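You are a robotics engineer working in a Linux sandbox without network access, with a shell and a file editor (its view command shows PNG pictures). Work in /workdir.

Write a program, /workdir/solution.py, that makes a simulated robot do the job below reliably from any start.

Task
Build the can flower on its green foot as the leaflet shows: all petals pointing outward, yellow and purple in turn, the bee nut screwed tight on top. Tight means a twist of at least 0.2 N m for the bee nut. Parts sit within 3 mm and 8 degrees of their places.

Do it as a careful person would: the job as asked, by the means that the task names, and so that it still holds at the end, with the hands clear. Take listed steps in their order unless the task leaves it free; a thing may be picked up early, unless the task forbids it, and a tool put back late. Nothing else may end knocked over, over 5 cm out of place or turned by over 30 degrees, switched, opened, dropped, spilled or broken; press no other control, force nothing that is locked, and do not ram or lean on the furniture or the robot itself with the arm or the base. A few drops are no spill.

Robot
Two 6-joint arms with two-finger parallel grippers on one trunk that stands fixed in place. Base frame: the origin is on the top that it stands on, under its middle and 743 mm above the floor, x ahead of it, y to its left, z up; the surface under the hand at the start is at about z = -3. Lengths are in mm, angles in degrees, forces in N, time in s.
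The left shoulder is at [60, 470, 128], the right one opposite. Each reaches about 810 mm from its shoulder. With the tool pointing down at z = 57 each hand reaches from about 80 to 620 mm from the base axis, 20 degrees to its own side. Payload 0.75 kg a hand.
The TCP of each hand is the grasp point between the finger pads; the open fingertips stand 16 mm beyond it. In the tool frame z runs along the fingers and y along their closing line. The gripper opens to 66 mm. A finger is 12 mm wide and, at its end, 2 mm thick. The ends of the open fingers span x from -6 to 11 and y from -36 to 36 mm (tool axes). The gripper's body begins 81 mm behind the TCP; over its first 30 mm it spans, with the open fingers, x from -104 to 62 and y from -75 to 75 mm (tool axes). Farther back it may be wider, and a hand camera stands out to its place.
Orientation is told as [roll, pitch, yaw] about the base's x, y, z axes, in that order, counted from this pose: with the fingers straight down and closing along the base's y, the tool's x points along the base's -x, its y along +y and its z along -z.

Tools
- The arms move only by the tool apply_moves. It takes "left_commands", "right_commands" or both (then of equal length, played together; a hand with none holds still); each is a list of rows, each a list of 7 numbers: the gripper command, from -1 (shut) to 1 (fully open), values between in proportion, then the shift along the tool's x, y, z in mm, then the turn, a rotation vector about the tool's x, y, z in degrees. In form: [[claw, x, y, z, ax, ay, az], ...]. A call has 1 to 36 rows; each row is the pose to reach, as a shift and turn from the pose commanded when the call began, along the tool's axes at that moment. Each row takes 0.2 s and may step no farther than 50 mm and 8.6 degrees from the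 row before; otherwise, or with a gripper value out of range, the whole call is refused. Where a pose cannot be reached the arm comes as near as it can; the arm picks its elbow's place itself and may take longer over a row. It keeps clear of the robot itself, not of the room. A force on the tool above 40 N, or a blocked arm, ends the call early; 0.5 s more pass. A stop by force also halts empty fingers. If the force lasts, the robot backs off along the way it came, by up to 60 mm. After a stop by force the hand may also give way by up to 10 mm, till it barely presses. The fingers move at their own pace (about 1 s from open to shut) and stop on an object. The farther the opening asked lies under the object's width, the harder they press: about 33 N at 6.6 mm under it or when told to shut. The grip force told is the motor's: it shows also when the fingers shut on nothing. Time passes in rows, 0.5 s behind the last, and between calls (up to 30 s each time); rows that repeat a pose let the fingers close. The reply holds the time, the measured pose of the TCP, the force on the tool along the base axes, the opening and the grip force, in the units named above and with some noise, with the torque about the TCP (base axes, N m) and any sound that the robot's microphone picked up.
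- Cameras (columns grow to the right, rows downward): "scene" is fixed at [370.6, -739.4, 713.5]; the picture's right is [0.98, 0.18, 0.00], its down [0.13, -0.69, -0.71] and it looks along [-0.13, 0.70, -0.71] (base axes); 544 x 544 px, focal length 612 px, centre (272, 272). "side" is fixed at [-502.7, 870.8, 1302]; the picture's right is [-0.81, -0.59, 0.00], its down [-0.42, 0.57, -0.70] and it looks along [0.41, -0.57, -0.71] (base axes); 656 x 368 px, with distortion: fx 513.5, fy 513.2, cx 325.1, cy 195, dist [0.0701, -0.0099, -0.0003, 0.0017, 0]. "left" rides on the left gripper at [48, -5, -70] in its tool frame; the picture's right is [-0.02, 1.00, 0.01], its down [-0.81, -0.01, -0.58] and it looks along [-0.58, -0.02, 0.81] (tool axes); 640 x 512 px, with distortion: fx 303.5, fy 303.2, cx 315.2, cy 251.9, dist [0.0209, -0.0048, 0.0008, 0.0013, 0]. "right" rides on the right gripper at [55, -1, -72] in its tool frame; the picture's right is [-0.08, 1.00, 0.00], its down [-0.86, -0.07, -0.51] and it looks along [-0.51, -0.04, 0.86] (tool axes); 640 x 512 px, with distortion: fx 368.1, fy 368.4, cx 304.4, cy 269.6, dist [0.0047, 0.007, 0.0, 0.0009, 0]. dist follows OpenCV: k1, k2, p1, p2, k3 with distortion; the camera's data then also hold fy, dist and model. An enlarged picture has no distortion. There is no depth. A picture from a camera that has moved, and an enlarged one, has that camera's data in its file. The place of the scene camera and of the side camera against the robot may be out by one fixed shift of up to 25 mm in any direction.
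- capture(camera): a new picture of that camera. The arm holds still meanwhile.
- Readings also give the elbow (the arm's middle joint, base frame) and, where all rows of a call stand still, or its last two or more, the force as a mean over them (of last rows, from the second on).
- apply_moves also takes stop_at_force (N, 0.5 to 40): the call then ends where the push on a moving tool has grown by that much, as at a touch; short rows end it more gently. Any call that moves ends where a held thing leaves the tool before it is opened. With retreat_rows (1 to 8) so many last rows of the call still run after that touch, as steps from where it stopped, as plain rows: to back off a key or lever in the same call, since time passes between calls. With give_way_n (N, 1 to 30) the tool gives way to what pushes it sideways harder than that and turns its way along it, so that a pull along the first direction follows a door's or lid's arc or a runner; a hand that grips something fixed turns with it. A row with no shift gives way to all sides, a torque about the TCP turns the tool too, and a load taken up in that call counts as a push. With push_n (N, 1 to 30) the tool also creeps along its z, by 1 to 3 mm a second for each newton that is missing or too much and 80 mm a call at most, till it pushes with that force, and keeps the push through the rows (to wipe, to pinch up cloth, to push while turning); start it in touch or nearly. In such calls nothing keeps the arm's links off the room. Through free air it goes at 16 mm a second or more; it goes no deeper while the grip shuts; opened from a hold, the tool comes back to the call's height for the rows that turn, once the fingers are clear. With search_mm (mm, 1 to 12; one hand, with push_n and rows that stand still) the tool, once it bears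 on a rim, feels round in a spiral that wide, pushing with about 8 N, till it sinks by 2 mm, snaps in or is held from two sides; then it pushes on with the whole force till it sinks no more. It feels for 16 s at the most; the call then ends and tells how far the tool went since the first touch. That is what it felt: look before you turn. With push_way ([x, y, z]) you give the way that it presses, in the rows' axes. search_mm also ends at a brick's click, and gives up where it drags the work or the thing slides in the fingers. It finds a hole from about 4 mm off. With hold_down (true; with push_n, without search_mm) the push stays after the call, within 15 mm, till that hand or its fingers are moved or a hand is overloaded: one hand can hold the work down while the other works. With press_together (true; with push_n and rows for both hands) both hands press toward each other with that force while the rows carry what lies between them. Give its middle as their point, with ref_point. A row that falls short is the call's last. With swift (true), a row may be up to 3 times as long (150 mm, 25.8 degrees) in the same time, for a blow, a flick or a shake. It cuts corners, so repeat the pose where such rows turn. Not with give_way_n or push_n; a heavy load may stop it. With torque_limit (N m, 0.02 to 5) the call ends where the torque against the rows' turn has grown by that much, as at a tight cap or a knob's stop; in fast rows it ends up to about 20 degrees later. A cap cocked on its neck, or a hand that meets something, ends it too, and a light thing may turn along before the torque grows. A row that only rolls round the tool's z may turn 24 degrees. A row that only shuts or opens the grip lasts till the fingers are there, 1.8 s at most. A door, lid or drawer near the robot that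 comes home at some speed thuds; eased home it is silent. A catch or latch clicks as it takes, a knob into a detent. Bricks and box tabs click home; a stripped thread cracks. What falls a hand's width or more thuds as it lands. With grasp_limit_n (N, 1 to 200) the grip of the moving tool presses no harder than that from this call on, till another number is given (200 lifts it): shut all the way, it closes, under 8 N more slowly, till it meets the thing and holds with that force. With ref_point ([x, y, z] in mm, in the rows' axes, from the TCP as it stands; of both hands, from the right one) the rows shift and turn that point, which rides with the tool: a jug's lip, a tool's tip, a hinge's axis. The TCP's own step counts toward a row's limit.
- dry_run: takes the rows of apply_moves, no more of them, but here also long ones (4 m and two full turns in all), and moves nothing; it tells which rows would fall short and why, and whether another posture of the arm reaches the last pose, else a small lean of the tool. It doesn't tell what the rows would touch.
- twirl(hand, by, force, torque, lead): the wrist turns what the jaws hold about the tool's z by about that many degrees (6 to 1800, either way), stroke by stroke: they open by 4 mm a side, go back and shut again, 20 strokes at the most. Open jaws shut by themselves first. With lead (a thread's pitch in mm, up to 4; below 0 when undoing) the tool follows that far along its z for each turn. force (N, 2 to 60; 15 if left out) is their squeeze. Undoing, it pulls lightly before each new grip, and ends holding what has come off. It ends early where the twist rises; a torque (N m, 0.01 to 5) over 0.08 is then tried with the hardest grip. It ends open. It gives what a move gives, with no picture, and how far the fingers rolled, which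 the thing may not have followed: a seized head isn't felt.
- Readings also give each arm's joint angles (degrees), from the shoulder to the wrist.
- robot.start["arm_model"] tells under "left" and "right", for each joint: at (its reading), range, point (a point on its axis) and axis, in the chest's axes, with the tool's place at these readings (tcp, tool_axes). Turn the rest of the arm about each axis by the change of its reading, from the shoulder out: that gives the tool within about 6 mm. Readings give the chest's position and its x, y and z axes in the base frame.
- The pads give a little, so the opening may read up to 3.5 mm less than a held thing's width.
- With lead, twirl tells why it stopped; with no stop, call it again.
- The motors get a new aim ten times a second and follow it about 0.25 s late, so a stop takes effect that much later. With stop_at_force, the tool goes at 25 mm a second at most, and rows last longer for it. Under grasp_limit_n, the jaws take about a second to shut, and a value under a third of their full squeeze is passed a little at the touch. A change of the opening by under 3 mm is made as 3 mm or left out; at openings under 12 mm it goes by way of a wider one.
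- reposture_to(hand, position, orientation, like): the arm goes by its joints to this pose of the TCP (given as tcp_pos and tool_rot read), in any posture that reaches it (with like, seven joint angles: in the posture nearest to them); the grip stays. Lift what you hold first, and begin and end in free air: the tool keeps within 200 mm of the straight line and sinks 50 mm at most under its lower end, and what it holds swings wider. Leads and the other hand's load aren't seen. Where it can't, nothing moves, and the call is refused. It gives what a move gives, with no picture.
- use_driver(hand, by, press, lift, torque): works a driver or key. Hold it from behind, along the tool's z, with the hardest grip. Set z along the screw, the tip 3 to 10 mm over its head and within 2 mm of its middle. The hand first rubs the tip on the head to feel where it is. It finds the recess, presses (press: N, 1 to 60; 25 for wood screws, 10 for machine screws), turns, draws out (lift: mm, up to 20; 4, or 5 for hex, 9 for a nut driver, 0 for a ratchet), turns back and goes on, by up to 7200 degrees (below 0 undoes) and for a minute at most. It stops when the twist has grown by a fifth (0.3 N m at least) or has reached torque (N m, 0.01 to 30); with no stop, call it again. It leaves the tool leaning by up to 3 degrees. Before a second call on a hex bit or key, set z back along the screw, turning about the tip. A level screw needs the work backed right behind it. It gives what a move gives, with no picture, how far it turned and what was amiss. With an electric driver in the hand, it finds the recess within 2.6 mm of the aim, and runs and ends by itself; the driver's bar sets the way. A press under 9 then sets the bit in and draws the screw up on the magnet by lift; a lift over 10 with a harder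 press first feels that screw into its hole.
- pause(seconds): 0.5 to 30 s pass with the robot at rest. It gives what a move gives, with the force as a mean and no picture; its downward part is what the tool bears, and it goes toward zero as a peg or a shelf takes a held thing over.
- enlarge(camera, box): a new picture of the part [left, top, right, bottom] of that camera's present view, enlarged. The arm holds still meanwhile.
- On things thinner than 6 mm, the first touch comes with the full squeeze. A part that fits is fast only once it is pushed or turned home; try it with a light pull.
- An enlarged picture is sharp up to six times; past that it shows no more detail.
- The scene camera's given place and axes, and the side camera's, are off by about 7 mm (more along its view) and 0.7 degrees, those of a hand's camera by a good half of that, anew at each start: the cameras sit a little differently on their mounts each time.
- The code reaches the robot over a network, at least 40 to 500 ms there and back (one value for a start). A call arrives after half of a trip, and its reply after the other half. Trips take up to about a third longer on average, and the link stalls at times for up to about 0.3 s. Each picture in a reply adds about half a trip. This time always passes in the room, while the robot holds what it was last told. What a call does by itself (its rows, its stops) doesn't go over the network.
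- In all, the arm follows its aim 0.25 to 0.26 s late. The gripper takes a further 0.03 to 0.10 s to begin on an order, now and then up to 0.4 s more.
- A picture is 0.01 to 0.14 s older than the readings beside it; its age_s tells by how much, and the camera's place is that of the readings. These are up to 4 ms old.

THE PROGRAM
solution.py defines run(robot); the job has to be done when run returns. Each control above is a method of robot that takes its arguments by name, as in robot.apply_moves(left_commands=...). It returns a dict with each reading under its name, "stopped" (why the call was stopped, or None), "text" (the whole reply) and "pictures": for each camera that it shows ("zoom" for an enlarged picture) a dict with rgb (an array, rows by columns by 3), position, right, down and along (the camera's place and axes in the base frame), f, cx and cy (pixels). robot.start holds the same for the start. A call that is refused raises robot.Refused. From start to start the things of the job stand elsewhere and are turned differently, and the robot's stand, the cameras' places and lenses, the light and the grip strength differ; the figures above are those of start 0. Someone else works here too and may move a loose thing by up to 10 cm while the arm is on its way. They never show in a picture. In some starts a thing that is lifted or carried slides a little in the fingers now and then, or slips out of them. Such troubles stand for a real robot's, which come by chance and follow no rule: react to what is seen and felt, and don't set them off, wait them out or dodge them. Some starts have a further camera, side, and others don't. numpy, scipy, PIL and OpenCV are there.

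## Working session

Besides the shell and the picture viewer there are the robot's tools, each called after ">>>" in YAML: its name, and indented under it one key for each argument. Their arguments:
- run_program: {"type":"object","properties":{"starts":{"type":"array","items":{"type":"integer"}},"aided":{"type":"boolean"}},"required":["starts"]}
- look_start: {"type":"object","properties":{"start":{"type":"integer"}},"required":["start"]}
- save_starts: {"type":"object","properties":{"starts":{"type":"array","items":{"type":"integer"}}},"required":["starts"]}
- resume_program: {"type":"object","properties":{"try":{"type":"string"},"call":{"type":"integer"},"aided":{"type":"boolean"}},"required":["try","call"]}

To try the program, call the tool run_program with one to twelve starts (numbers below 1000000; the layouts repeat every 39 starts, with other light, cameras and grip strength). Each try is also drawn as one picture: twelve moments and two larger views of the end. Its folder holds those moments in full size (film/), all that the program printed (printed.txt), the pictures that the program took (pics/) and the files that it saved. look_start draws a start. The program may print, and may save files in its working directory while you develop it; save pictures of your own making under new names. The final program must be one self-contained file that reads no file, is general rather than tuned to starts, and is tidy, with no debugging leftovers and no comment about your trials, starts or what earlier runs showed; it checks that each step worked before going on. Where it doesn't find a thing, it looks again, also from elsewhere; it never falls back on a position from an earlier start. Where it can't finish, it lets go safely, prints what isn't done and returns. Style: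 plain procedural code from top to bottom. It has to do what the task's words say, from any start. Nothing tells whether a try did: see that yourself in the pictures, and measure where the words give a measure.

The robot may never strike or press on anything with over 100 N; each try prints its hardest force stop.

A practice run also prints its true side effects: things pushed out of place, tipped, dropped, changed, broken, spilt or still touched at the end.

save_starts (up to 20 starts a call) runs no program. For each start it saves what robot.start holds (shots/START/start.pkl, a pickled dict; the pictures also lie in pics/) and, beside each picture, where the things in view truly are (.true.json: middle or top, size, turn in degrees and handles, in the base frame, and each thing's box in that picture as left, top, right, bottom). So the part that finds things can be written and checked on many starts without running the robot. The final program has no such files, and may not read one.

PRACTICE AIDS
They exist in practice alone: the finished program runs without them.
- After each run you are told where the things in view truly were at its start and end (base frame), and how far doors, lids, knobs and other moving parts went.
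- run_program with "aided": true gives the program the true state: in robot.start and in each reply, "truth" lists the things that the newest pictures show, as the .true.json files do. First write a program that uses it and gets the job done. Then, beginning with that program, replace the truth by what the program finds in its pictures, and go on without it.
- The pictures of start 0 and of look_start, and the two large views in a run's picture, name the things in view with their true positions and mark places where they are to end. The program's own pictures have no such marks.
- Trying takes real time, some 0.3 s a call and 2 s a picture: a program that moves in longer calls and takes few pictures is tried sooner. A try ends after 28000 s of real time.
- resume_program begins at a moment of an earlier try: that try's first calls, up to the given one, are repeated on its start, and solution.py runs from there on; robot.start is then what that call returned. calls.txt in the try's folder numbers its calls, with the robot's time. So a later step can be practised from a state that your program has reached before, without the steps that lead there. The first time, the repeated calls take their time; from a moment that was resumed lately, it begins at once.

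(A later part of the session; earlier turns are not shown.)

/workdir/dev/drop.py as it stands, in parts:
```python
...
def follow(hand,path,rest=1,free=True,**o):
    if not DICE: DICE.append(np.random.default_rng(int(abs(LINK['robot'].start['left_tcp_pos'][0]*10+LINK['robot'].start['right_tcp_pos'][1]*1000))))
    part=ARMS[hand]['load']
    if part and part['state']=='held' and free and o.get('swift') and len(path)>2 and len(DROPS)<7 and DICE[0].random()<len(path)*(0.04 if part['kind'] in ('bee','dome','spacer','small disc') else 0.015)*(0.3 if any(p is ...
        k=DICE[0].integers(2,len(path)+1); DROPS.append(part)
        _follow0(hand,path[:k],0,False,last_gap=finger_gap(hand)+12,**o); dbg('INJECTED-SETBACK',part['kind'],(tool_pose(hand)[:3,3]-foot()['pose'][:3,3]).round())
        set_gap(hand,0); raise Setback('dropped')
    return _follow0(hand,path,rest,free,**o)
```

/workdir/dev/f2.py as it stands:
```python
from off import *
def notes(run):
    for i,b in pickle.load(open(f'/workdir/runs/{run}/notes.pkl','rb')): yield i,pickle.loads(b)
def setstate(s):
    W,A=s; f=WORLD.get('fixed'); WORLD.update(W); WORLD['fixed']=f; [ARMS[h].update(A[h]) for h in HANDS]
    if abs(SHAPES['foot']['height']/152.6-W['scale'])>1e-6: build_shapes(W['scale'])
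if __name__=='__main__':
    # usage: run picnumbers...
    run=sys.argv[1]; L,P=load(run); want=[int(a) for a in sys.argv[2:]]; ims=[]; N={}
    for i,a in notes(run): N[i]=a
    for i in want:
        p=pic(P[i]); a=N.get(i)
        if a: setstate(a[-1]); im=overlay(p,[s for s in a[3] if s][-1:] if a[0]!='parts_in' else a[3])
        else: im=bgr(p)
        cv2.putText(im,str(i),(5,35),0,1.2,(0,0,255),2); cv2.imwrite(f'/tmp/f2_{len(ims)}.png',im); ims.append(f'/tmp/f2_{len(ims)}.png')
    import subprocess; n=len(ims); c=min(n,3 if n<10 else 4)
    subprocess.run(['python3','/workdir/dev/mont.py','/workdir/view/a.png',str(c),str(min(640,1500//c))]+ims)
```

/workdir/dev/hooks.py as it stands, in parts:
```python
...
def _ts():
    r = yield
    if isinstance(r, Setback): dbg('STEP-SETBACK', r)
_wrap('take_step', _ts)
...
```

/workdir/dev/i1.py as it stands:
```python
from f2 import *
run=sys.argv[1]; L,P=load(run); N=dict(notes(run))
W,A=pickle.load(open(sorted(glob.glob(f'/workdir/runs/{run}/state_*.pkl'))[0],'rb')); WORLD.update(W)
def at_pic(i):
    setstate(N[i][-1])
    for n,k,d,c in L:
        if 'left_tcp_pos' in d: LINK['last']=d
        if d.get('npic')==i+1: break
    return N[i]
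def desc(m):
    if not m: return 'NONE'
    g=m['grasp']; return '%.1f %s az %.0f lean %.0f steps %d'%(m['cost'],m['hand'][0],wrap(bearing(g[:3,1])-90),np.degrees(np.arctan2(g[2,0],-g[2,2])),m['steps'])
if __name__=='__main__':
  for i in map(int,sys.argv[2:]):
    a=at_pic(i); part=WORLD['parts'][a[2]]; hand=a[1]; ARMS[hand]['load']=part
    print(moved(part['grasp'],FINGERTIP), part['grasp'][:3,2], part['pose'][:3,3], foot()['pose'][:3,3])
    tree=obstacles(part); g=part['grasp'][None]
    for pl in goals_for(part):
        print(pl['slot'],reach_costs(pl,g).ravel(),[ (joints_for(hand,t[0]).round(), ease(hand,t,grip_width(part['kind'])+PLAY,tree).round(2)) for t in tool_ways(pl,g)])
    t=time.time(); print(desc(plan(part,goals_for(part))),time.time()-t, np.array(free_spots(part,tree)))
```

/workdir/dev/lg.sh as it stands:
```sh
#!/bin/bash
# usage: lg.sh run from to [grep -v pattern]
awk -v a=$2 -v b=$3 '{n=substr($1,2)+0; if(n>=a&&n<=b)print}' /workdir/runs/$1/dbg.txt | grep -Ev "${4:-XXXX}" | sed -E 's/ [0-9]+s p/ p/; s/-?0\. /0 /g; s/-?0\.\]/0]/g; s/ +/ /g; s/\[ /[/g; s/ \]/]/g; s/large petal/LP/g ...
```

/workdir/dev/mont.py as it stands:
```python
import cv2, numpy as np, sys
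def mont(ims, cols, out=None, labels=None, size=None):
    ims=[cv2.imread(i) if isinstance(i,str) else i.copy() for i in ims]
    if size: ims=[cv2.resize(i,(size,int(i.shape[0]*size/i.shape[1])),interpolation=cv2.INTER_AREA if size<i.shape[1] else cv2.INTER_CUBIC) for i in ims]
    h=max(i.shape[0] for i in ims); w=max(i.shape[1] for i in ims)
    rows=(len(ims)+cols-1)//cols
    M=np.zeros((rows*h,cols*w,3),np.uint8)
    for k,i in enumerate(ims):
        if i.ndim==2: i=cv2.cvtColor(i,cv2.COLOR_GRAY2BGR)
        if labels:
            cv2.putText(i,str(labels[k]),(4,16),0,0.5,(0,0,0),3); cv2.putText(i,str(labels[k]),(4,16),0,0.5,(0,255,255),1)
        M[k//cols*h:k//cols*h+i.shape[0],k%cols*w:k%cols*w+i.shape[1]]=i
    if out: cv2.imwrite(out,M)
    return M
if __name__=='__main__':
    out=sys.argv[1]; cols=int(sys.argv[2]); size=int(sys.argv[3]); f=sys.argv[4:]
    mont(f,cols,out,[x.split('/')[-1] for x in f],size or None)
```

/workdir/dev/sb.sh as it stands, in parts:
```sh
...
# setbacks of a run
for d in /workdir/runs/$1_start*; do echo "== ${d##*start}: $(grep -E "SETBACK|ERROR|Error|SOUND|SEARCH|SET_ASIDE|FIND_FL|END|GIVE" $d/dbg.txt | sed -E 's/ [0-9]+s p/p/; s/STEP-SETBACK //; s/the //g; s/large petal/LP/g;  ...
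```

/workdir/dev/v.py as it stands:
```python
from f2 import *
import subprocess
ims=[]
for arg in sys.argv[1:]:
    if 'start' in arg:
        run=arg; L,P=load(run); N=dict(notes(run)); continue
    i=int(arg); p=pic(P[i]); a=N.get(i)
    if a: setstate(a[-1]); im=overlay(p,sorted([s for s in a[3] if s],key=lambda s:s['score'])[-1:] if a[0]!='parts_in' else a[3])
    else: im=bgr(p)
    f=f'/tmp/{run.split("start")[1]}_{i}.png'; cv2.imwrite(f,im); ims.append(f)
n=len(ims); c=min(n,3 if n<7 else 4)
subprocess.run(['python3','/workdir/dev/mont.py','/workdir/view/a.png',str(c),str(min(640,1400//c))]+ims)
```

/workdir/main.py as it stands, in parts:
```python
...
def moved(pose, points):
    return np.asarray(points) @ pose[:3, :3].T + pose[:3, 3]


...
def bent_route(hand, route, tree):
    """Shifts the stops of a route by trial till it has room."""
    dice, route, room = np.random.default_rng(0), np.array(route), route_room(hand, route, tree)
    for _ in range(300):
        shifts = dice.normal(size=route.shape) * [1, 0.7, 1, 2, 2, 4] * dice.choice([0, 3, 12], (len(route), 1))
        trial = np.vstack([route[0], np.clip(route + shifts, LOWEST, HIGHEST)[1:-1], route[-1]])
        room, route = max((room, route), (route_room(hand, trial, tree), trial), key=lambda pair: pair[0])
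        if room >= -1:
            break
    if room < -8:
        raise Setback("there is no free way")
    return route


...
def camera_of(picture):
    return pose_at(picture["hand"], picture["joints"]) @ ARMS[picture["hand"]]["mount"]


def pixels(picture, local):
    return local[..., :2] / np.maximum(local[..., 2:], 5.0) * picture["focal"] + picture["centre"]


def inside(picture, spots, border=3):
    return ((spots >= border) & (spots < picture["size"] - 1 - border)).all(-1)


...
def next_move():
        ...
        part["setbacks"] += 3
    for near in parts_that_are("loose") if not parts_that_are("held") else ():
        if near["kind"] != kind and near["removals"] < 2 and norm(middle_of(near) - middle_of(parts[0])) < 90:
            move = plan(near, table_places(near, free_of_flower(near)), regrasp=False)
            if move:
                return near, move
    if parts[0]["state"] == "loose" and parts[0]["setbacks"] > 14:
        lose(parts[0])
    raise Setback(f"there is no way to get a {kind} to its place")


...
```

>>> run_program:
  starts: [79,81,83,86,88,92,95,98]

```text
start 79: the program ran to its end; ended at 1558 s after 1147 calls; force stops 0; side effects: none; picture: runs/049_start79/film.png
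truly, at the start (base frame, mm): flower foot middle [383.0, 240.0, 73.0], turned -94.0 degrees; long stem bead middle [190.0, -42.0, 10.0], turned 39.0 degrees; pair of leaves middle [338.0, 381.0, 5.0], turned -178.0 degrees; long stem bead middle [401.0, 143.0, 10.0], turned -24.0 degrees; large slotted disc middle [282.0, 61.0, 10.0], turned 6.0 degrees; spacer bead middle [233.0, 445.0, 6.0], turned 99.0 degrees; small slotted disc middle [139.0, 231.0, 10.0], turned 94.0 degrees; domed bead middle [499.0, 371.0, 5.0], turned -84.0 degrees; large petal middle [223.0, -149.0, 1.0], turned -68.0 degrees; large petal middle [259.0, 235.0, 1.0], turned 53.0 degrees; large petal middle [86.0, 66.0, 1.0], turned -32.0 degrees; large petal middle [489.0, -116.0, 1.0], turned 12.0 degrees; large petal middle [384.0, 33.0, 1.0], turned 45.0 degrees; large petal middle [362.0, -95.0, 1.0], turned -5.0 degrees; small petal middle [270.0, 517.0, 9.0], turned 102.0 degrees; small petal middle [405.0, 570.0, 9.0], turned 48.0 degrees
truly, at the end (base frame, mm): flower foot middle [383.0, 240.0, 73.0], turned -94.0 degrees; long stem bead middle [383.0, 239.0, 60.0], turned 95.0 degrees; pair of leaves middle [383.0, 239.0, 43.0], turned -180.0 degrees; long stem bead middle [384.0, 240.0, 27.0], turned 11.0 degrees; large slotted disc middle [383.0, 239.0, 81.0], turned -2.0 degrees; spacer bead middle [383.0, 240.0, 98.0], turned 100.0 degrees; small slotted disc middle [383.0, 240.0, 116.0], turned 87.0 degrees; domed bead middle [498.0, 372.0, 5.0], turned -85.0 degrees; large petal middle [323.0, 242.0, 84.0], turned 177.0 degrees; large petal middle [355.0, 292.0, 84.0], turned 118.0 degrees; large petal middle [415.0, 291.0, 84.0], turned 60.0 degrees; large petal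 middle [352.0, 188.0, 84.0], turned -122.0 degrees; large petal middle [412.0, 186.0, 84.0], turned -61.0 degrees; large petal middle [444.0, 239.0, 84.0], turned 2.0 degrees; small petal middle [385.0, 286.0, 116.0], turned 87.0 degrees; small petal middle [509.0, 372.0, 15.0], turned 93.0 degrees
Not done: small petal, small petal, dome, bee, tightening the nut.
{'calls': 1147, 'pics': 586} 1919 327

start 81: the program ran to its end; ended at 1626 s after 1365 calls; force stops 0; side effects: none; picture: runs/049_start81/film.png
truly, at the start (base frame, mm): flower foot middle [234.0, 51.0, 75.0], turned 79.0 degrees; long stem bead middle [95.0, 47.0, 10.0], turned -20.0 degrees; pair of leaves middle [417.0, 98.0, 5.0], turned 161.0 degrees; long stem bead middle [221.0, 231.0, 10.0], turned 6.0 degrees; large slotted disc middle [373.0, -65.0, 10.0], turned -117.0 degrees; spacer bead middle [255.0, 161.0, 6.0], turned -97.0 degrees; small slotted disc middle [398.0, 224.0, 10.0], turned -86.0 degrees; domed bead middle [449.0, -75.0, 5.0], turned 110.0 degrees; large petal middle [246.0, -67.0, 1.0], turned 34.0 degrees; large petal middle [471.0, -303.0, 1.0], turned -65.0 degrees; large petal middle [318.0, 114.0, 1.0], turned -93.0 degrees; large petal middle [382.0, -213.0, 19.0], turned -97.0 degrees; large petal middle [309.0, -292.0, 1.0], turned -67.0 degrees; large petal middle [149.0, -269.0, 1.0], turned -119.0 degrees; small petal middle [183.0, 307.0, 10.0], turned 176.0 degrees; small petal middle [671.0, 304.0, 10.0], turned 19.0 degrees
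truly, at the end (base frame, mm): flower foot middle [236.0, 50.0, 75.0], turned 68.0 degrees; long stem bead middle [236.0, 50.0, 28.0], turned 151.0 degrees; pair of leaves middle [236.0, 50.0, 45.0], turned -12.0 degrees; long stem bead middle [236.0, 49.0, 62.0], turned -2.0 degrees; large slotted disc middle [236.0, 49.0, 84.0], turned -131.0 degrees; spacer bead middle [236.0, 50.0, 102.0], turned -101.0 degrees; small slotted disc middle [237.0, 49.0, 120.0], turned -105.0 degrees; domed bead middle [236.0, 49.0, 137.0], turned -138.0 degrees; large petal middle [195.0, 3.0, 87.0], turned -131.0 degrees; large petal middle [256.0, -10.0, 87.0], turned -72.0 degrees; large petal middle [216.0, 108.0, 87.0], turned 109.0 degrees; large petal middle [175.0, 62.0, 87.0], turned 168.0 degrees; large petal middle [297.0, 37.0, 87.0], turned -11.0 degrees; large petal middle [278.0, 96.0, 87.0], turned 48.0 degrees; small petal middle [225.0, 4.0, 121.0], turned -105.0 degrees; small petal middle [270.0, 16.0, 121.0], turned -45.0 degrees
The flower is built; the wrist read 0.5 N m at the nut.
{'calls': 1365, 'pics': 542} 2259 231

start 83: the program ran to its end; ended at 1415 s after 1820 calls; force stops 0; side effects: none; picture: runs/049_start83/film.png
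truly, at the start (base frame, mm): flower foot middle [301.0, -7.0, 74.0], turned -75.0 degrees; long stem bead middle [288.0, 350.0, 10.0], turned 104.0 degrees; pair of leaves middle [439.0, -53.0, 5.0], turned -103.0 degrees; long stem bead middle [450.0, -130.0, 10.0], turned 11.0 degrees; large slotted disc middle [336.0, -149.0, 10.0], turned 157.0 degrees; spacer bead middle [325.0, 105.0, 6.0], turned 56.0 degrees; small slotted disc middle [403.0, 145.0, 10.0], turned -103.0 degrees; domed bead middle [171.0, -72.0, 5.0], turned -165.0 degrees; large petal middle [79.0, -81.0, 2.0], turned 74.0 degrees; large petal middle [326.0, -350.0, 2.0], turned -71.0 degrees; large petal middle [566.0, -329.0, 2.0], turned -73.0 degrees; large petal middle [453.0, -264.0, 19.0], turned -91.0 degrees; large petal middle [411.0, -264.0, 19.0], turned -91.0 degrees; large petal middle [327.0, -262.0, 19.0], turned -91.0 degrees; small petal middle [109.0, 46.0, 10.0], turned 131.0 degrees; small petal middle [73.0, 183.0, 10.0], turned -6.0 degrees
truly, at the end (base frame, mm): flower foot middle [301.0, -7.0, 74.0], turned -75.0 degrees; long stem bead middle [301.0, -7.0, 61.0], turned 148.0 degrees; pair of leaves middle [301.0, -7.0, 44.0], turned -149.0 degrees; long stem bead middle [301.0, -8.0, 28.0], turned 45.0 degrees; large slotted disc middle [301.0, -7.0, 82.0], turned -32.0 degrees; spacer bead middle [301.0, -7.0, 100.0], turned 41.0 degrees; small slotted disc middle [249.0, 172.0, 18.0], turned 157.0 degrees; domed bead middle [171.0, -72.0, 5.0], turned -165.0 degrees; large petal middle [354.0, 21.0, 85.0], turned 28.0 degrees; large petal middle [303.0, 53.0, 85.0], turned 88.0 degrees; large petal middle [299.0, -68.0, 85.0], turned -92.0 degrees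; large petal middle [248.0, -36.0, 85.0], turned -151.0 degrees; large petal middle [250.0, 25.0, 85.0], turned 148.0 degrees; large petal middle [353.0, -39.0, 85.0], turned -31.0 degrees; small petal middle [109.0, 46.0, 10.0], turned 131.0 degrees; small petal middle [73.0, 183.0, 10.0], turned -6.0 degrees
RuntimeError('too many pictures')
{'calls': 1820, 'pics': 1358} 1937 168

start 86: the program ran to its end; ended at 1853 s after 1399 calls; force stops 1, the hardest at 40 N; side effects: none; picture: runs/049_start86/film.png
truly, at the start (base frame, mm): flower foot middle [330.0, 31.0, 72.0], turned -102.0 degrees; long stem bead middle [208.0, 81.0, 9.0], turned 70.0 degrees; pair of leaves middle [249.0, -8.0, 4.0], turned 101.0 degrees; long stem bead middle [349.0, 124.0, 9.0], turned -10.0 degrees; large slotted disc middle [475.0, 312.0, 9.0], turned -102.0 degrees; spacer bead middle [189.0, -25.0, 5.0], turned -178.0 degrees; small slotted disc middle [317.0, -124.0, 9.0], turned 118.0 degrees; domed bead middle [385.0, -282.0, 4.0], turned -84.0 degrees; large petal middle [73.0, -291.0, 0.0], turned 160.0 degrees; large petal middle [201.0, -308.0, 0.0], turned 129.0 degrees; large petal middle [196.0, -185.0, 0.0], turned 11.0 degrees; large petal middle [538.0, -248.0, 0.0], turned -5.0 degrees; large petal middle [18.0, -92.0, 0.0], turned -145.0 degrees; large petal middle [96.0, -156.0, 0.0], turned 178.0 degrees; small petal middle [203.0, 301.0, 9.0], turned 65.0 degrees; small petal middle [326.0, 224.0, 16.0], turned -77.0 degrees
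truly, at the end (base frame, mm): flower foot middle [334.0, 32.0, 72.0], turned -154.0 degrees; long stem bead middle [334.0, 33.0, 59.0], turned 43.0 degrees; pair of leaves middle [334.0, 32.0, 43.0], turned -51.0 degrees; long stem bead middle [334.0, 33.0, 26.0], turned -93.0 degrees; large slotted disc middle [334.0, 33.0, 80.0], turned -170.0 degrees; spacer bead middle [334.0, 32.0, 98.0], turned 137.0 degrees; small slotted disc middle [334.0, 33.0, 115.0], turned 38.0 degrees; domed bead middle [334.0, 33.0, 131.0], turned -171.0 degrees; large petal middle [274.0, 23.0, 83.0], turned -170.0 degrees; large petal middle [296.0, 79.0, 83.0], turned 129.0 degrees; large petal middle [355.0, 89.0, 83.0], turned 69.0 degrees; large petal middle [393.0, 43.0, 83.0], turned 10.0 degrees; large petal middle [372.0, -13.0, 83.0], turned -51.0 degrees; large petal middle [313.0, -24.0, 83.0], turned -111.0 degrees; small petal middle [370.0, 61.0, 116.0], turned 38.0 degrees; small petal middle [376.0, 16.0, 116.0], turned -22.0 degrees
The flower is built; the wrist read 0.41 N m at the nut.
{'calls': 1399, 'pics': 725} 2586 269

start 88: the program ran to its end; ended at 1575 s after 1746 calls; force stops 0; side effects: none; picture: runs/049_start88/film.png
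truly, at the start (base frame, mm): flower foot middle [302.0, -41.0, 75.0], turned -109.0 degrees; long stem bead middle [411.0, -204.0, 10.0], turned 50.0 degrees; pair of leaves middle [376.0, 77.0, 5.0], turned 176.0 degrees; long stem bead middle [225.0, -222.0, 10.0], turned -32.0 degrees; large slotted disc middle [284.0, 280.0, 10.0], turned -100.0 degrees; spacer bead middle [409.0, -29.0, 6.0], turned 103.0 degrees; small slotted disc middle [341.0, -214.0, 10.0], turned -14.0 degrees; domed bead middle [146.0, -244.0, 5.0], turned -103.0 degrees; large petal middle [226.0, -307.0, 19.0], turned -94.0 degrees; large petal middle [375.0, -362.0, 1.0], turned -138.0 degrees; large petal middle [30.0, -160.0, 1.0], turned 156.0 degrees; large petal middle [132.0, -63.0, 1.0], turned 79.0 degrees; large petal middle [183.0, -97.0, 1.0], turned -94.0 degrees; large petal middle [559.0, -385.0, 1.0], turned -74.0 degrees; small petal middle [450.0, -109.0, 10.0], turned -138.0 degrees; small petal middle [468.0, 49.0, 10.0], turned -52.0 degrees
truly, at the end (base frame, mm): flower foot middle [303.0, -41.0, 75.0], turned -109.0 degrees; long stem bead middle [302.0, -41.0, 28.0], turned 66.0 degrees; pair of leaves middle [302.0, -41.0, 45.0], turned -120.0 degrees; long stem bead middle [302.0, -41.0, 61.0], turned -47.0 degrees; large slotted disc middle [302.0, -41.0, 83.0], turned -180.0 degrees; spacer bead middle [432.0, -182.0, 6.0], turned -177.0 degrees; small slotted disc middle [341.0, -214.0, 10.0], turned -14.0 degrees; domed bead middle [146.0, -244.0, 5.0], turned -103.0 degrees; large petal middle [240.0, -41.0, 86.0], turned -180.0 degrees; large petal middle [373.0, -311.0, 32.0], turned 29.0 degrees; large petal middle [333.0, 13.0, 86.0],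 turned 60.0 degrees; large petal middle [271.0, 13.0, 86.0], turned 120.0 degrees; large petal middle [333.0, -94.0, 86.0], turned -60.0 degrees; large petal middle [272.0, -94.0, 86.0], turned -120.0 degrees; small petal middle [450.0, -109.0, 10.0], turned -138.0 degrees; small petal middle [468.0, 49.0, 10.0], turned -52.0 degrees
RuntimeError('too many pictures')
{'calls': 1746, 'pics': 1323} 2015 271

start 92: the program ran to its end; ended at 2468 s after 2175 calls; force stops 1, the hardest at 46 N; side effects: none; picture: runs/049_start92/film.png
truly, at the start (base frame, mm): flower foot middle [274.0, 45.0, 62.0], turned -118.0 degrees; long stem bead middle [538.0, 307.0, 1.0], turned 87.0 degrees; pair of leaves middle [450.0, 73.0, -4.0], turned 5.0 degrees; long stem bead middle [150.0, -210.0, 1.0], turned -28.0 degrees; large slotted disc middle [354.0, -107.0, 1.0], turned -84.0 degrees; spacer bead middle [249.0, 156.0, -3.0], turned 146.0 degrees; small slotted disc middle [413.0, 188.0, 1.0], turned 71.0 degrees; domed bead middle [335.0, 149.0, -4.0], turned -143.0 degrees; large petal middle [112.0, -7.0, -7.0], turned -2.0 degrees; large petal middle [339.0, -253.0, -7.0], turned 178.0 degrees; large petal middle [399.0, 12.0, -7.0], turned -12.0 degrees; large petal middle [439.0, -68.0, -7.0], turned 149.0 degrees; large petal middle [142.0, -313.0, -7.0], turned -109.0 degrees; large petal middle [453.0, -265.0, -7.0], turned 24.0 degrees; small petal middle [136.0, 91.0, 1.0], turned 98.0 degrees; small petal middle [110.0, 299.0, 1.0], turned 45.0 degrees
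truly, at the end (base frame, mm): flower foot middle [278.0, 45.0, 62.0], turned -134.0 degrees; long stem bead middle [278.0, 45.0, 49.0], turned 59.0 degrees; pair of leaves middle [278.0, 44.0, 33.0], turned -17.0 degrees; long stem bead middle [278.0, 45.0, 18.0], turned 159.0 degrees; large slotted disc middle [278.0, 45.0, 69.0], turned 42.0 degrees; spacer bead middle [278.0, 45.0, 86.0], turned 169.0 degrees; small slotted disc middle [278.0, 45.0, 103.0], turned -110.0 degrees; domed bead middle [278.0, 45.0, 118.0], turned -117.0 degrees; large petal middle [321.0, 83.0, 72.0], turned 42.0 degrees; large petal middle [266.0, 101.0, 72.0], turned 102.0 degrees; large petal middle [289.0, -11.0, 72.0], turned -78.0 degrees; large petal middle [332.0, 27.0, 72.0], turned -19.0 degrees; large petal middle [223.0, 63.0, 72.0], turned 162.0 degrees; large petal middle [235.0, 7.0, 72.0], turned -138.0 degrees; small petal middle [305.0, 11.0, 103.0], turned -51.0 degrees; small petal middle [159.0, 321.0, 14.0], turned -168.0 degrees
A small petal could not be checked.
The flower is built; the wrist read 0.44 N m at the nut.
{'calls': 2175, 'pics': 1223} 3254 348

start 95: the program ran to its end; ended at 1679 s after 1315 calls; force stops 0; side effects: none; picture: runs/049_start95/film.png
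truly, at the start (base frame, mm): flower foot middle [276.0, -6.0, 65.0], turned -86.0 degrees; long stem bead middle [280.0, 121.0, 4.0], turned 173.0 degrees; pair of leaves middle [392.0, 109.0, 0.0], turned 77.0 degrees; long stem bead middle [192.0, 397.0, 4.0], turned -48.0 degrees; large slotted disc middle [154.0, 113.0, 4.0], turned -88.0 degrees; spacer bead middle [266.0, -109.0, 1.0], turned 37.0 degrees; small slotted disc middle [349.0, 222.0, 4.0], turned -81.0 degrees; domed bead middle [60.0, 332.0, 0.0], turned -71.0 degrees; large petal middle [113.0, -276.0, -4.0], turned 170.0 degrees; large petal middle [93.0, -55.0, -4.0], turned -82.0 degrees; large petal middle [285.0, -228.0, -4.0], turned -5.0 degrees; large petal middle [371.0, -57.0, -4.0], turned 158.0 degrees; large petal middle [388.0, -188.0, 3.0], turned 91.0 degrees; large petal middle [516.0, -202.0, -4.0], turned 28.0 degrees; small petal middle [162.0, -82.0, 4.0], turned -99.0 degrees; small petal middle [243.0, 355.0, 4.0], turned -153.0 degrees
truly, at the end (base frame, mm): flower foot middle [275.0, -6.0, 65.0], turned -135.0 degrees; long stem bead middle [276.0, -6.0, 21.0], turned 122.0 degrees; pair of leaves middle [275.0, -6.0, 37.0], turned -48.0 degrees; long stem bead middle [275.0, -6.0, 53.0], turned -30.0 degrees; large slotted disc middle [275.0, -6.0, 73.0], turned -168.0 degrees; spacer bead middle [276.0, -6.0, 90.0], turned 47.0 degrees; small slotted disc middle [276.0, -6.0, 106.0], turned -137.0 degrees; domed bead middle [276.0, -6.0, 122.0], turned 22.0 degrees; large petal middle [314.0, -48.0, 76.0], turned -48.0 degrees; large petal middle [237.0, 37.0, 76.0], turned 133.0 degrees; large petal middle [293.0, 49.0, 76.0], turned 72.0 degrees; large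 petal middle [332.0, 7.0, 76.0], turned 13.0 degrees; large petal middle [219.0, -18.0, 76.0], turned -168.0 degrees; large petal middle [258.0, -61.0, 76.0], turned -108.0 degrees; small petal middle [285.0, -48.0, 107.0], turned -78.0 degrees; small petal middle [234.0, 8.0, 107.0], turned 163.0 degrees
The flower is built; the wrist read 0.46 N m at the nut.
{'calls': 1315, 'pics': 487} 2316 217

start 98: the program ran to its end; ended at 1441 s after 987 calls; force stops 0; side effects: none; picture: runs/049_start98/film.png
truly, at the start (base frame, mm): flower foot middle [341.0, 109.0, 67.0], turned -166.0 degrees; long stem bead middle [305.0, 193.0, 7.0], turned -117.0 degrees; pair of leaves middle [420.0, 256.0, 2.0], turned -84.0 degrees; long stem bead middle [206.0, -152.0, 7.0], turned -99.0 degrees; large slotted disc middle [405.0, -23.0, 7.0], turned 62.0 degrees; spacer bead middle [326.0, 467.0, 3.0], turned 174.0 degrees; small slotted disc middle [214.0, 172.0, 7.0], turned -43.0 degrees; domed bead middle [507.0, -114.0, 2.0], turned 20.0 degrees; large petal middle [608.0, -164.0, -2.0], turned -132.0 degrees; large petal middle [234.0, 97.0, -2.0], turned 170.0 degrees; large petal middle [283.0, -193.0, -2.0], turned -64.0 degrees; large petal middle [306.0, -1.0, -2.0], turned 113.0 degrees; large petal middle [121.0, 72.0, -2.0], turned -169.0 degrees; large petal middle [373.0, -196.0, -2.0], turned -103.0 degrees; small petal middle [242.0, 470.0, 6.0], turned 177.0 degrees; small petal middle [270.0, 384.0, 7.0], turned -154.0 degrees
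truly, at the end (base frame, mm): flower foot middle [346.0, 108.0, 67.0], turned 156.0 degrees; long stem bead middle [347.0, 108.0, 23.0], turned -157.0 degrees; pair of leaves middle [346.0, 108.0, 39.0], turned 142.0 degrees; long stem bead middle [346.0, 108.0, 55.0], turned -141.0 degrees; large slotted disc middle [346.0, 108.0, 75.0], turned 83.0 degrees; spacer bead middle [347.0, 108.0, 92.0], turned 131.0 degrees; small slotted disc middle [347.0, 108.0, 108.0], turned -11.0 degrees; domed bead middle [347.0, 108.0, 124.0], turned 39.0 degrees; large petal middle [392.0, 73.0, 78.0], turned -39.0 degrees; large petal middle [301.0, 143.0, 78.0], turned 142.0 degrees; large petal middle [293.0, 86.0, 78.0], turned -158.0 degrees; large petal middle [340.0, 51.0, 78.0], turned -96.0 degrees; large petal middle [353.0, 165.0, 78.0], turned 84.0 degrees; large petal middle [399.0, 130.0, 78.0], turned 23.0 degrees; small petal middle [332.0, 149.0, 109.0], turned 108.0 degrees; small petal middle [361.0, 67.0, 109.0], turned -71.0 degrees
The flower is built; the wrist read 0.46 N m at the nut.
{'calls': 987, 'pics': 383} 1970 123
```

```bash
cd /workdir; for s in 79 81 83 86 88 92 95 98; do echo "== $s: $(grep -E "SETBACK|ERROR|Error|SEARCH|SET_ASIDE|FIND_FL|END" runs/049_start$s/dbg.txt | grep -Ev "dropped|slipped|did not go in|not settle" | sed -E 's/ [0-9]+s p/p/; s/STEP-SETBACK //; s/INJECTED-SETBACK/DROP/; s/the //g; s/large petal/LP/g; s/small petal/SP/g; s/ None calls / /; s/ to its place//; s/there is //; s/SEARCH \([^)]*\)/S/; s/\. +/ /g' | cut -c1-60 | head -34 | tr '\n' ' ')"; done
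```

```text
== 79: [333p181] LP is not held well [343p187] S 8 [361p188] stopped in row 3 (right hand): held thing left too [383p205] S 20 [416p211] DROP LP [-118 -156 146.] [433p223] S 14 [463p233] LP is not where it was [474p242] S 11 [486p244] DROP LP [ -87 -140 55.] [497p250] S 8 [863p349] DROP SP [ 70 49 216.] [900p377] S 34 [907p380] SP is not where it was [949p416] S 42 [960p418] DROP SP [ 51 110 176.] [971p424] S 8 [971p424] no way to get a SP [971p424] no way to get a SP [971p424] no way to get a SP [971p424] SP is not where it was [1003p454] S 32 [1003p454] SP is not where it was [1034p483] S 31 [1034p483] SP is not where it was [1053p501] S 19 [1053p501] SP is not where it was [1060p507] S 7 [1060p507] SP is not where it was [1075p521] S 15 [1075p521] SP is not where it was [1094p538] S 19 [1094p538] SP is not where it was [1116p558] S 22 [1116p558] SP is not where it was 
== 81: [227p170] SET_ASIDE left 8 [241p172] DROP LP [  74 -112 72.] [251p177] S 7 [267p180] SET_ASIDE left 7 [325p195] large disc is not where it was [356p220] S 31 [426p235] DROP LP [ 114 -149 108.] [438p242] S 9 [498p255] DROP LP [-75 13 207.] [519p268] S 18 [672p302] DROP LP [ 143 -214 75.] [687p312] S 12 [889p365] DROP SP [199 379 250.] [946p410] S 54 [1134p459] DROP dome [ 57 -34 201.] [1144p464] S 7 [1159p466] DROP dome [150 -39 42.] [1215p512] S 53 [1365p541] END [] 0 [0.5] 
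== 83: [291p187] stopped in row 11 (right hand): held thing left to [303p195] S 10 [314p197] DROP large disc [-115 -17 122.] [325p203] S 8 [582p272] DROP small disc [-60 102 235.] [594p279] S 9 [604p281] DROP small disc [-76 171 190.] [1220p825] S a small disc is not found calls 613 [1220p825] a small disc is not found [1820p1357] S a small disc is not found calls 600 [1820p1357] a small disc is not found     if COUNT['pics'] > 1300: raise RuntimeError('too many pi RuntimeError: too many pictures [1820p1357] END ['small disc'] 9 [0.0] 
== 86: [379p309] SET_ASIDE left 7 [466p329] DROP LP [  19 -119 155.] [480p338] S 11 [532p351] DROP LP [-190 -292 223.] [563p371] SETBACK search_from arm fell short [722p511] S 187 [1161p631] DROP bee [ 43 96 163.] [1224p684] S 60 [1237p687] DROP bee [-259 98 59.] [1260p702] S 20 [1352p714] stopped in row 2 (left hand): force on tool passe [1399p724] END [] 0 [0.41] 
== 88: [223p163] SET_ASIDE right 7 [240p166] SET_ASIDE right 7 [479p221] DROP LP [  95 -249 77.] [969p646] S 487 [975p649] LP is not where it was [1364p992] S 389 [1370p995] LP is not where it was [1740p1319] S 370 [1746p1322] LP is not where it was     if COUNT['pics'] > 1300: raise RuntimeError('too many pi RuntimeError: too many pictures [1746p1322] END ['LP'] 11 [0.0] 
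== 92: [215p165] DROP LP [-123 151 47.] [228p173] S 10 [250p176] SET_ASIDE left 8 [337p196] DROP LP [-129 -139 58.] [340p197] LP is not seen in hand [342p198] LP is not seen in hand [343p198] DROP LP [  50 -160 87.] [352p199] SET_ASIDE right 8 [457p225] DROP LP [ -45 -109 86.] [473p236] S 13 [840p336] SP is not where it was [853p344] SETBACK search_from arm fell short [1276p703] S a SP is not found calls 436 [1276p703] a SP is not found [1287p705] DROP SP [ 43 -2 181.] [1348p751] SETBACK search_from arm fell short [1349p751] SETBACK search_from arm fell short [1370p769] S 80 [1380p771] DROP SP [-40 249 123.] [1415p783] S 7 [1426p785] DROP SP [-12 370 86.] [1436p790] S 7 [1473p798] SP is not held well [1475p799] SP is not seen in hand [1477p800] SP is not seen in hand [1479p801] SP is not seen in hand [1481p802] SP is not seen in hand [1489p803] SET_ASIDE right 8 [1495p806] SP is not where it was [1506p814] S 11 [1560p830] SP is not seen in its place [1986p1188] S 426 [2129p1212] stopped in row 2 (left hand): force on tool pass [2175p1222] END [] 0 [0.44] 
== 95: [224p175] DROP LP [-148 -170 83.] [237p183] S 10 [256p186] SET_ASIDE right 7 [292p194] DROP bead [ 25 82 175.] [323p216] S 28 [459p244] DROP LP [ 122 -259 138.] [478p258] S 16 [579p281] DROP LP [  35 -123 118.] [598p295] S 16 [604p298] LP is not where it was [613p305] S 9 [686p322] DROP LP [ 30 -8 211.] [699p330] S 10 [753p342] no way to get a LP [753p342] no way to get a LP [840p364] DROP spacer [-11 23 194.] [864p382] S 21 [1299p479] flower has been moved [1315p486] END [] 0 [0.46] 
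== 98: [225p173] SET_ASIDE left 8 [244p176] SET_ASIDE left 9 [391p210] DROP LP [-25 -46 145.] [421p231] S 27 [839p345] DROP dome [ 131 -157 94.] [853p354] S 11 [971p375] flower has been moved [987p382] END [] 0 [0.46] 
```

```bash
cd /workdir && dev/lg.sh 049_start92 828 845 'settle|dip' | cut -c1-130; echo ...; dev/lg.sh 049_start92 1436 1562 'settle|dip|parts_in|push' | cut -c1-120;  cd dev; OMP_NUM_THREADS=1 python3 v.py 049_start92 334 797 798 804
```

```text
[829 p331] push [0.4 0.5 0.1] [7.1, -13.4, 3.0]
[830 p332] in_hand T [0.94/0.69] gap 9.5 [0 0 0] [0.3 -0.4 -0.1]
[834 p333] look_at SP T [0.78/1.00] [0.4 -0.2 0.5] [-0.3 -0.9 0]
[834 p333] MOVE SP teal loose [107. 289. 3.] tilt 0 0.3 l az -165 lean 8 steps 1 5
[836 p334] look_at SP False [None, None] [0 0 0] [0 0 0]
[838 p335] look_at SP False [None, None] [0 0 0] [0 0 0]
[840 p336] look_at SP False [None, None] [0 0 0] [0 0 0]
[840 p336] STEP-SETBACK the SP is not where it was
...
[1436 p790] SEARCH (SP, teal) None calls 7
[1436 p790] MOVE SP teal loose [230 394. -5.] tilt 92 14.7 l az -90 lean 90 steps 2 
[1438 p791] look_at SP T [0.75/1.00] [-1.4 1. 3.9] [2.8 1.3 -5.9]
[1445 p792] in_hand T [0.89/0.39] gap 0.0 [-0.1 -0.1 -0.3] [0.9 0.7 -0.4]
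[1445 p792] MOVE SP teal held [229. 395. -1.] tilt 89 11.6 l az -93 lean 86 steps 2 
[1447 p793] in_hand T [0.79/0.38, 0.79/0.38] gap 0.0 [0.6 0 -0.6] [-0.2 1. -0.2]
[1453 p793] MOVE SP teal loose [163. 125. -1.] tilt 90 4.6 r az 90 lean -98 steps 1 [150 -220 74.]
[1456 p794] look_at SP T [0.66/0.96, 0.67/0.96, 0.82/0.47, None] [0.3 3.3 -4.9] [-1.5 -7.1 -149.1]
[1456 p794] MOVE SP teal loose [163. 128. -5.] tilt 95 5.5 r az 90 lean 65 steps 1 [150 -220 74.]
[1458 p795] look_at SP False [None, None, None, 0.63/0.63] [0 0 0] [0 0 0]
[1460 p796] look_at SP T [None, None, 0.65/0.68, 0.72/0.67] [-1.9 -2.7 5.7] [-1.6 6.4 124.9]
[1460 p796] MOVE SP teal loose [161. 126. 0] tilt 90 4.6 r az 90 lean -82 steps 1 [150 -220 74.]
[1462 p797] look_at SP T [None, 0.57/1.00, None, None] [0 -0.3 -1.5] [-7.1 0 6.]
[1473 p798] in_hand False [None, None, None] gap 0.0 [0 0 0] [0 0 0]
[1473 p798] STEP-SETBACK the SP is not held well
[1473 p798] MOVE SP teal held [161. 125. -1.] tilt 96 2.0 r az 92 lean -84 steps 1 [150 -220 74.]
[1475 p799] in_hand False [None, None, None] gap 0.0 [0 0 0] [0 0 0]
[1475 p799] STEP-SETBACK the SP is not seen in the hand
[1475 p799] MOVE SP teal held [161. 125. -1.] tilt 96 2.0 r az 92 lean -84 steps 1 [150 -220 74.]
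[1477 p800] in_hand False [None, None, None] gap 0.0 [0 0 0] [0 0 0]
[1477 p800] STEP-SETBACK the SP is not seen in the hand
[1477 p800] MOVE SP teal held [161. 125. -1.] tilt 96 2.0 r az 92 lean -84 steps 1 [150 -110 74.]
[1479 p801] in_hand False [None, None, None] gap 0.0 [0 0 0] [0 0 0]
[1479 p801] STEP-SETBACK the SP is not seen in the hand
[1479 p801] MOVE SP teal held [161. 125. -1.] tilt 96 2.3 r az 92 lean -84 steps 1 [150 -220 74.]
[1481 p802] in_hand False [None, None, None] gap 0.0 [0 0 0] [0 0 0]
[1481 p802] STEP-SETBACK the SP is not seen in the hand
[1483 p803] in_hand False [None, None, None] gap 0.0 [0 0 0] [0 0 0]
[1489 p803] SET_ASIDE right None calls 8
[1489 p803] MOVE SP teal loose [148. -38. -1.] tilt 90 4.6 r az 90 lean -90 steps 1 [150 -220 74.]
[1491 p804] look_at SP False [None, None] [0 0 0] [0 0 0]
[1493 p805] look_at SP False [None, None] [0 0 0] [0 0 0]
[1495 p806] look_at SP False [None, None] [0 0 0] [0 0 0]
[1495 p806] STEP-SETBACK the SP is not where it was
[1506 p814] SEARCH (SP, teal) None calls 11
[1506 p814] MOVE SP teal loose [162. 125. -2.] tilt 91 5.2 r az -90 lean 90 steps 1 [150 -220 74.]
[1508 p815] look_at SP T [0.70/1.00, 0.72/1.00, None, None] [0.7 2.7 -3.] [0.4 0.3 0.8]
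[1516 p816] in_hand T [0.95/0.16] gap 0.0 [0.6 -0.4 0.1] [-0.6 0.4 0.2]
[1516 p816] MOVE SP teal held [163. 128. -5.] tilt 91 2.0 r az -88 lean 91 steps 1 [150 -220 74.]
[1518 p817] in_hand T [1.00/0.18] gap 0.0 [0.1 -0.1 0] [-0.1 0.8 0.2]
[1520 p818] look_at SP T [None, 0.89/0.86] [2.8 -6.2 -1.] [0.4 -0.8 1.]
[1522 p819] look_at SP T [0.89/0.84] [0 0.1 0.1] [-0.2 0.8 0.1]
[1536 p820] in_hand T [0.98/0.71] gap 9.5 [0 -0.1 0.9] [-0.4 -0.3 -0.2]
[1536 p820] MOVE SP teal held [154. -226. 71.] tilt 40 0.0 l az 164 lean 0 steps 1 5
[1539 p821] look_at small disc T [0.75/0.58] [-0.9 -0.5 0.2] [0 -0.2 -0.5]
[1541 p822] in_hand T [0.91/0.71] gap 9.5 [0.1 0 -0.1] [0.2 0.5 0.2]
[1542 p823] past 0.84/0.21 [0.1 0.4 0.2]
[1546 p824] in_hand T [0.89/0.70] gap 9.5 [0 0.1 -0.1] [-0.3 -0.3 -0.2]
[1550 p825] look_at SP T [0.80/1.00] [0.5 0.7 0] [-0.1 -0.7 0.2]
[1550 p825] INSPECT
[1552 p826] look_at small disc T [0.85/0.55] [0.4 0 -0.7] [-0.2 -0.1 -1.5]
[1554 p827] look_at SP False [None, None] [0 0 0] [0 0 0]
[1556 p828] look_at SP False [None, None] [0 0 0] [0 0 0]
[1558 p829] look_at SP False [None, None] [0 0 0] [0 0 0]
[1560 p830] look_at small disc T [0.86/0.61] [-0.2 0 0.3] [0 -0.1 0]
[1560 p830] CONFIRM the SP is not seen in its place
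[1560 p830] INSPECT the SP is not seen in its place
[1560 p830] STEP-SETBACK the SP is not seen in its place
```

View /workdir/view/a.png

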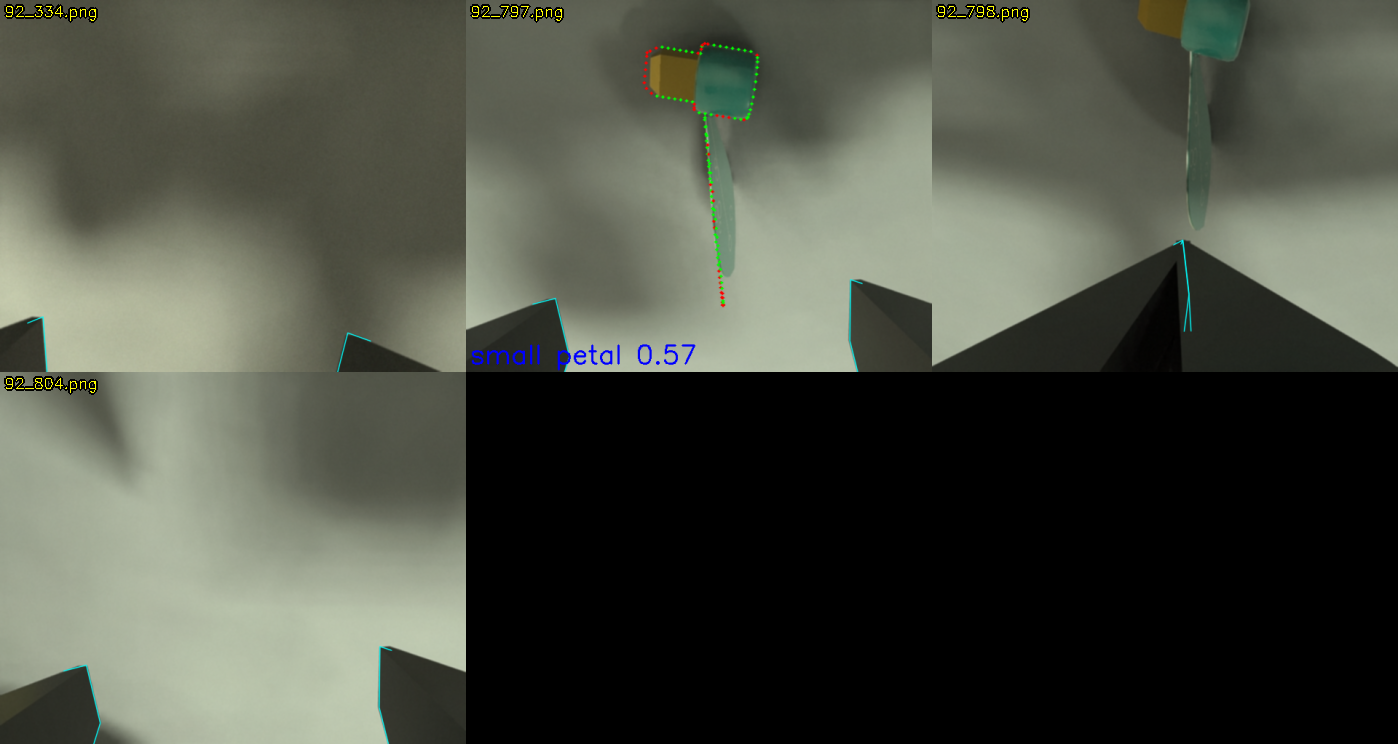

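```bash
cd /workdir && ls runs/049_start92/film | tail -5; cat > dev/p3.py <<'EOF'
# pictures that show a given point (true base coordinates), between pic a and b
from i1 import *
import subprocess
pt=np.array(list(map(float,sys.argv[2:5]))); a,b=int(sys.argv[5]),int(sys.argv[6]); n=int(sys.argv[7]) if len(sys.argv)>7 else 6
setstate(N[max(k for k in N if k<=b)][-1]); out=[]
for i in range(a,min(b,len(P))):
    q=P[i]; 
    p=pic(q); l=moved(inv(camera_of(p)),pt); px=pixels(p,l)
    if l[2]>0 and inside(p,px[None],30)[0]: out.append((p['focal']/l[2],i,px))
print([(i,round(s,1)) for s,i,_ in out][:60])
ims=[]
for s,i,px in sorted(out,key=lambda e:-e[0])[:n]:
    p=pic(P[i]); im=bgr(p); r=int(55*s); x,y=px.astype(int); im=cv2.copyMakeBorder(im,r,r,r,r,0)[y:y+2*r,x:x+2*r]; f=f'/tmp/{i}.png'; cv2.imwrite(f,cv2.resize(im,(440,440),interpolation=cv2.INTER_CUBIC)); ims.append(f)
subprocess.run(['python3','/workdir/dev/mont.py','/workdir/view/a.png',str(min(n,4)),'340']+ims)
EOF
cd dev; OMP_NUM_THREADS=1 python3 p3.py 049_start92 159 321 5 337 520 4
```

```text
07_1051s.png
08_1435s.png
09_1779s.png
10_2310s.png
11_2468s.png
[(337, np.float64(1.2)), (339, np.float64(7.2)), (340, np.float64(1.1)), (341, np.float64(6.8)), (345, np.float64(1.4)), (349, np.float64(4.9)), (375, np.float64(0.7)), (381, np.float64(2.7)), (382, np.float64(2.6)), (383, np.float64(0.7)), (391, np.float64(4.0)), (403, np.float64(0.9)), (404, np.float64(5.2)), (406, np.float64(5.2)), (407, np.float64(5.0)), (410, np.float64(0.8)), (440, np.float64(1.0)), (443, np.float64(6.2)), (445, np.float64(5.4)), (459, np.float64(0.6)), (515, np.float64(1.0)), (519, np.float64(6.1))]
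```

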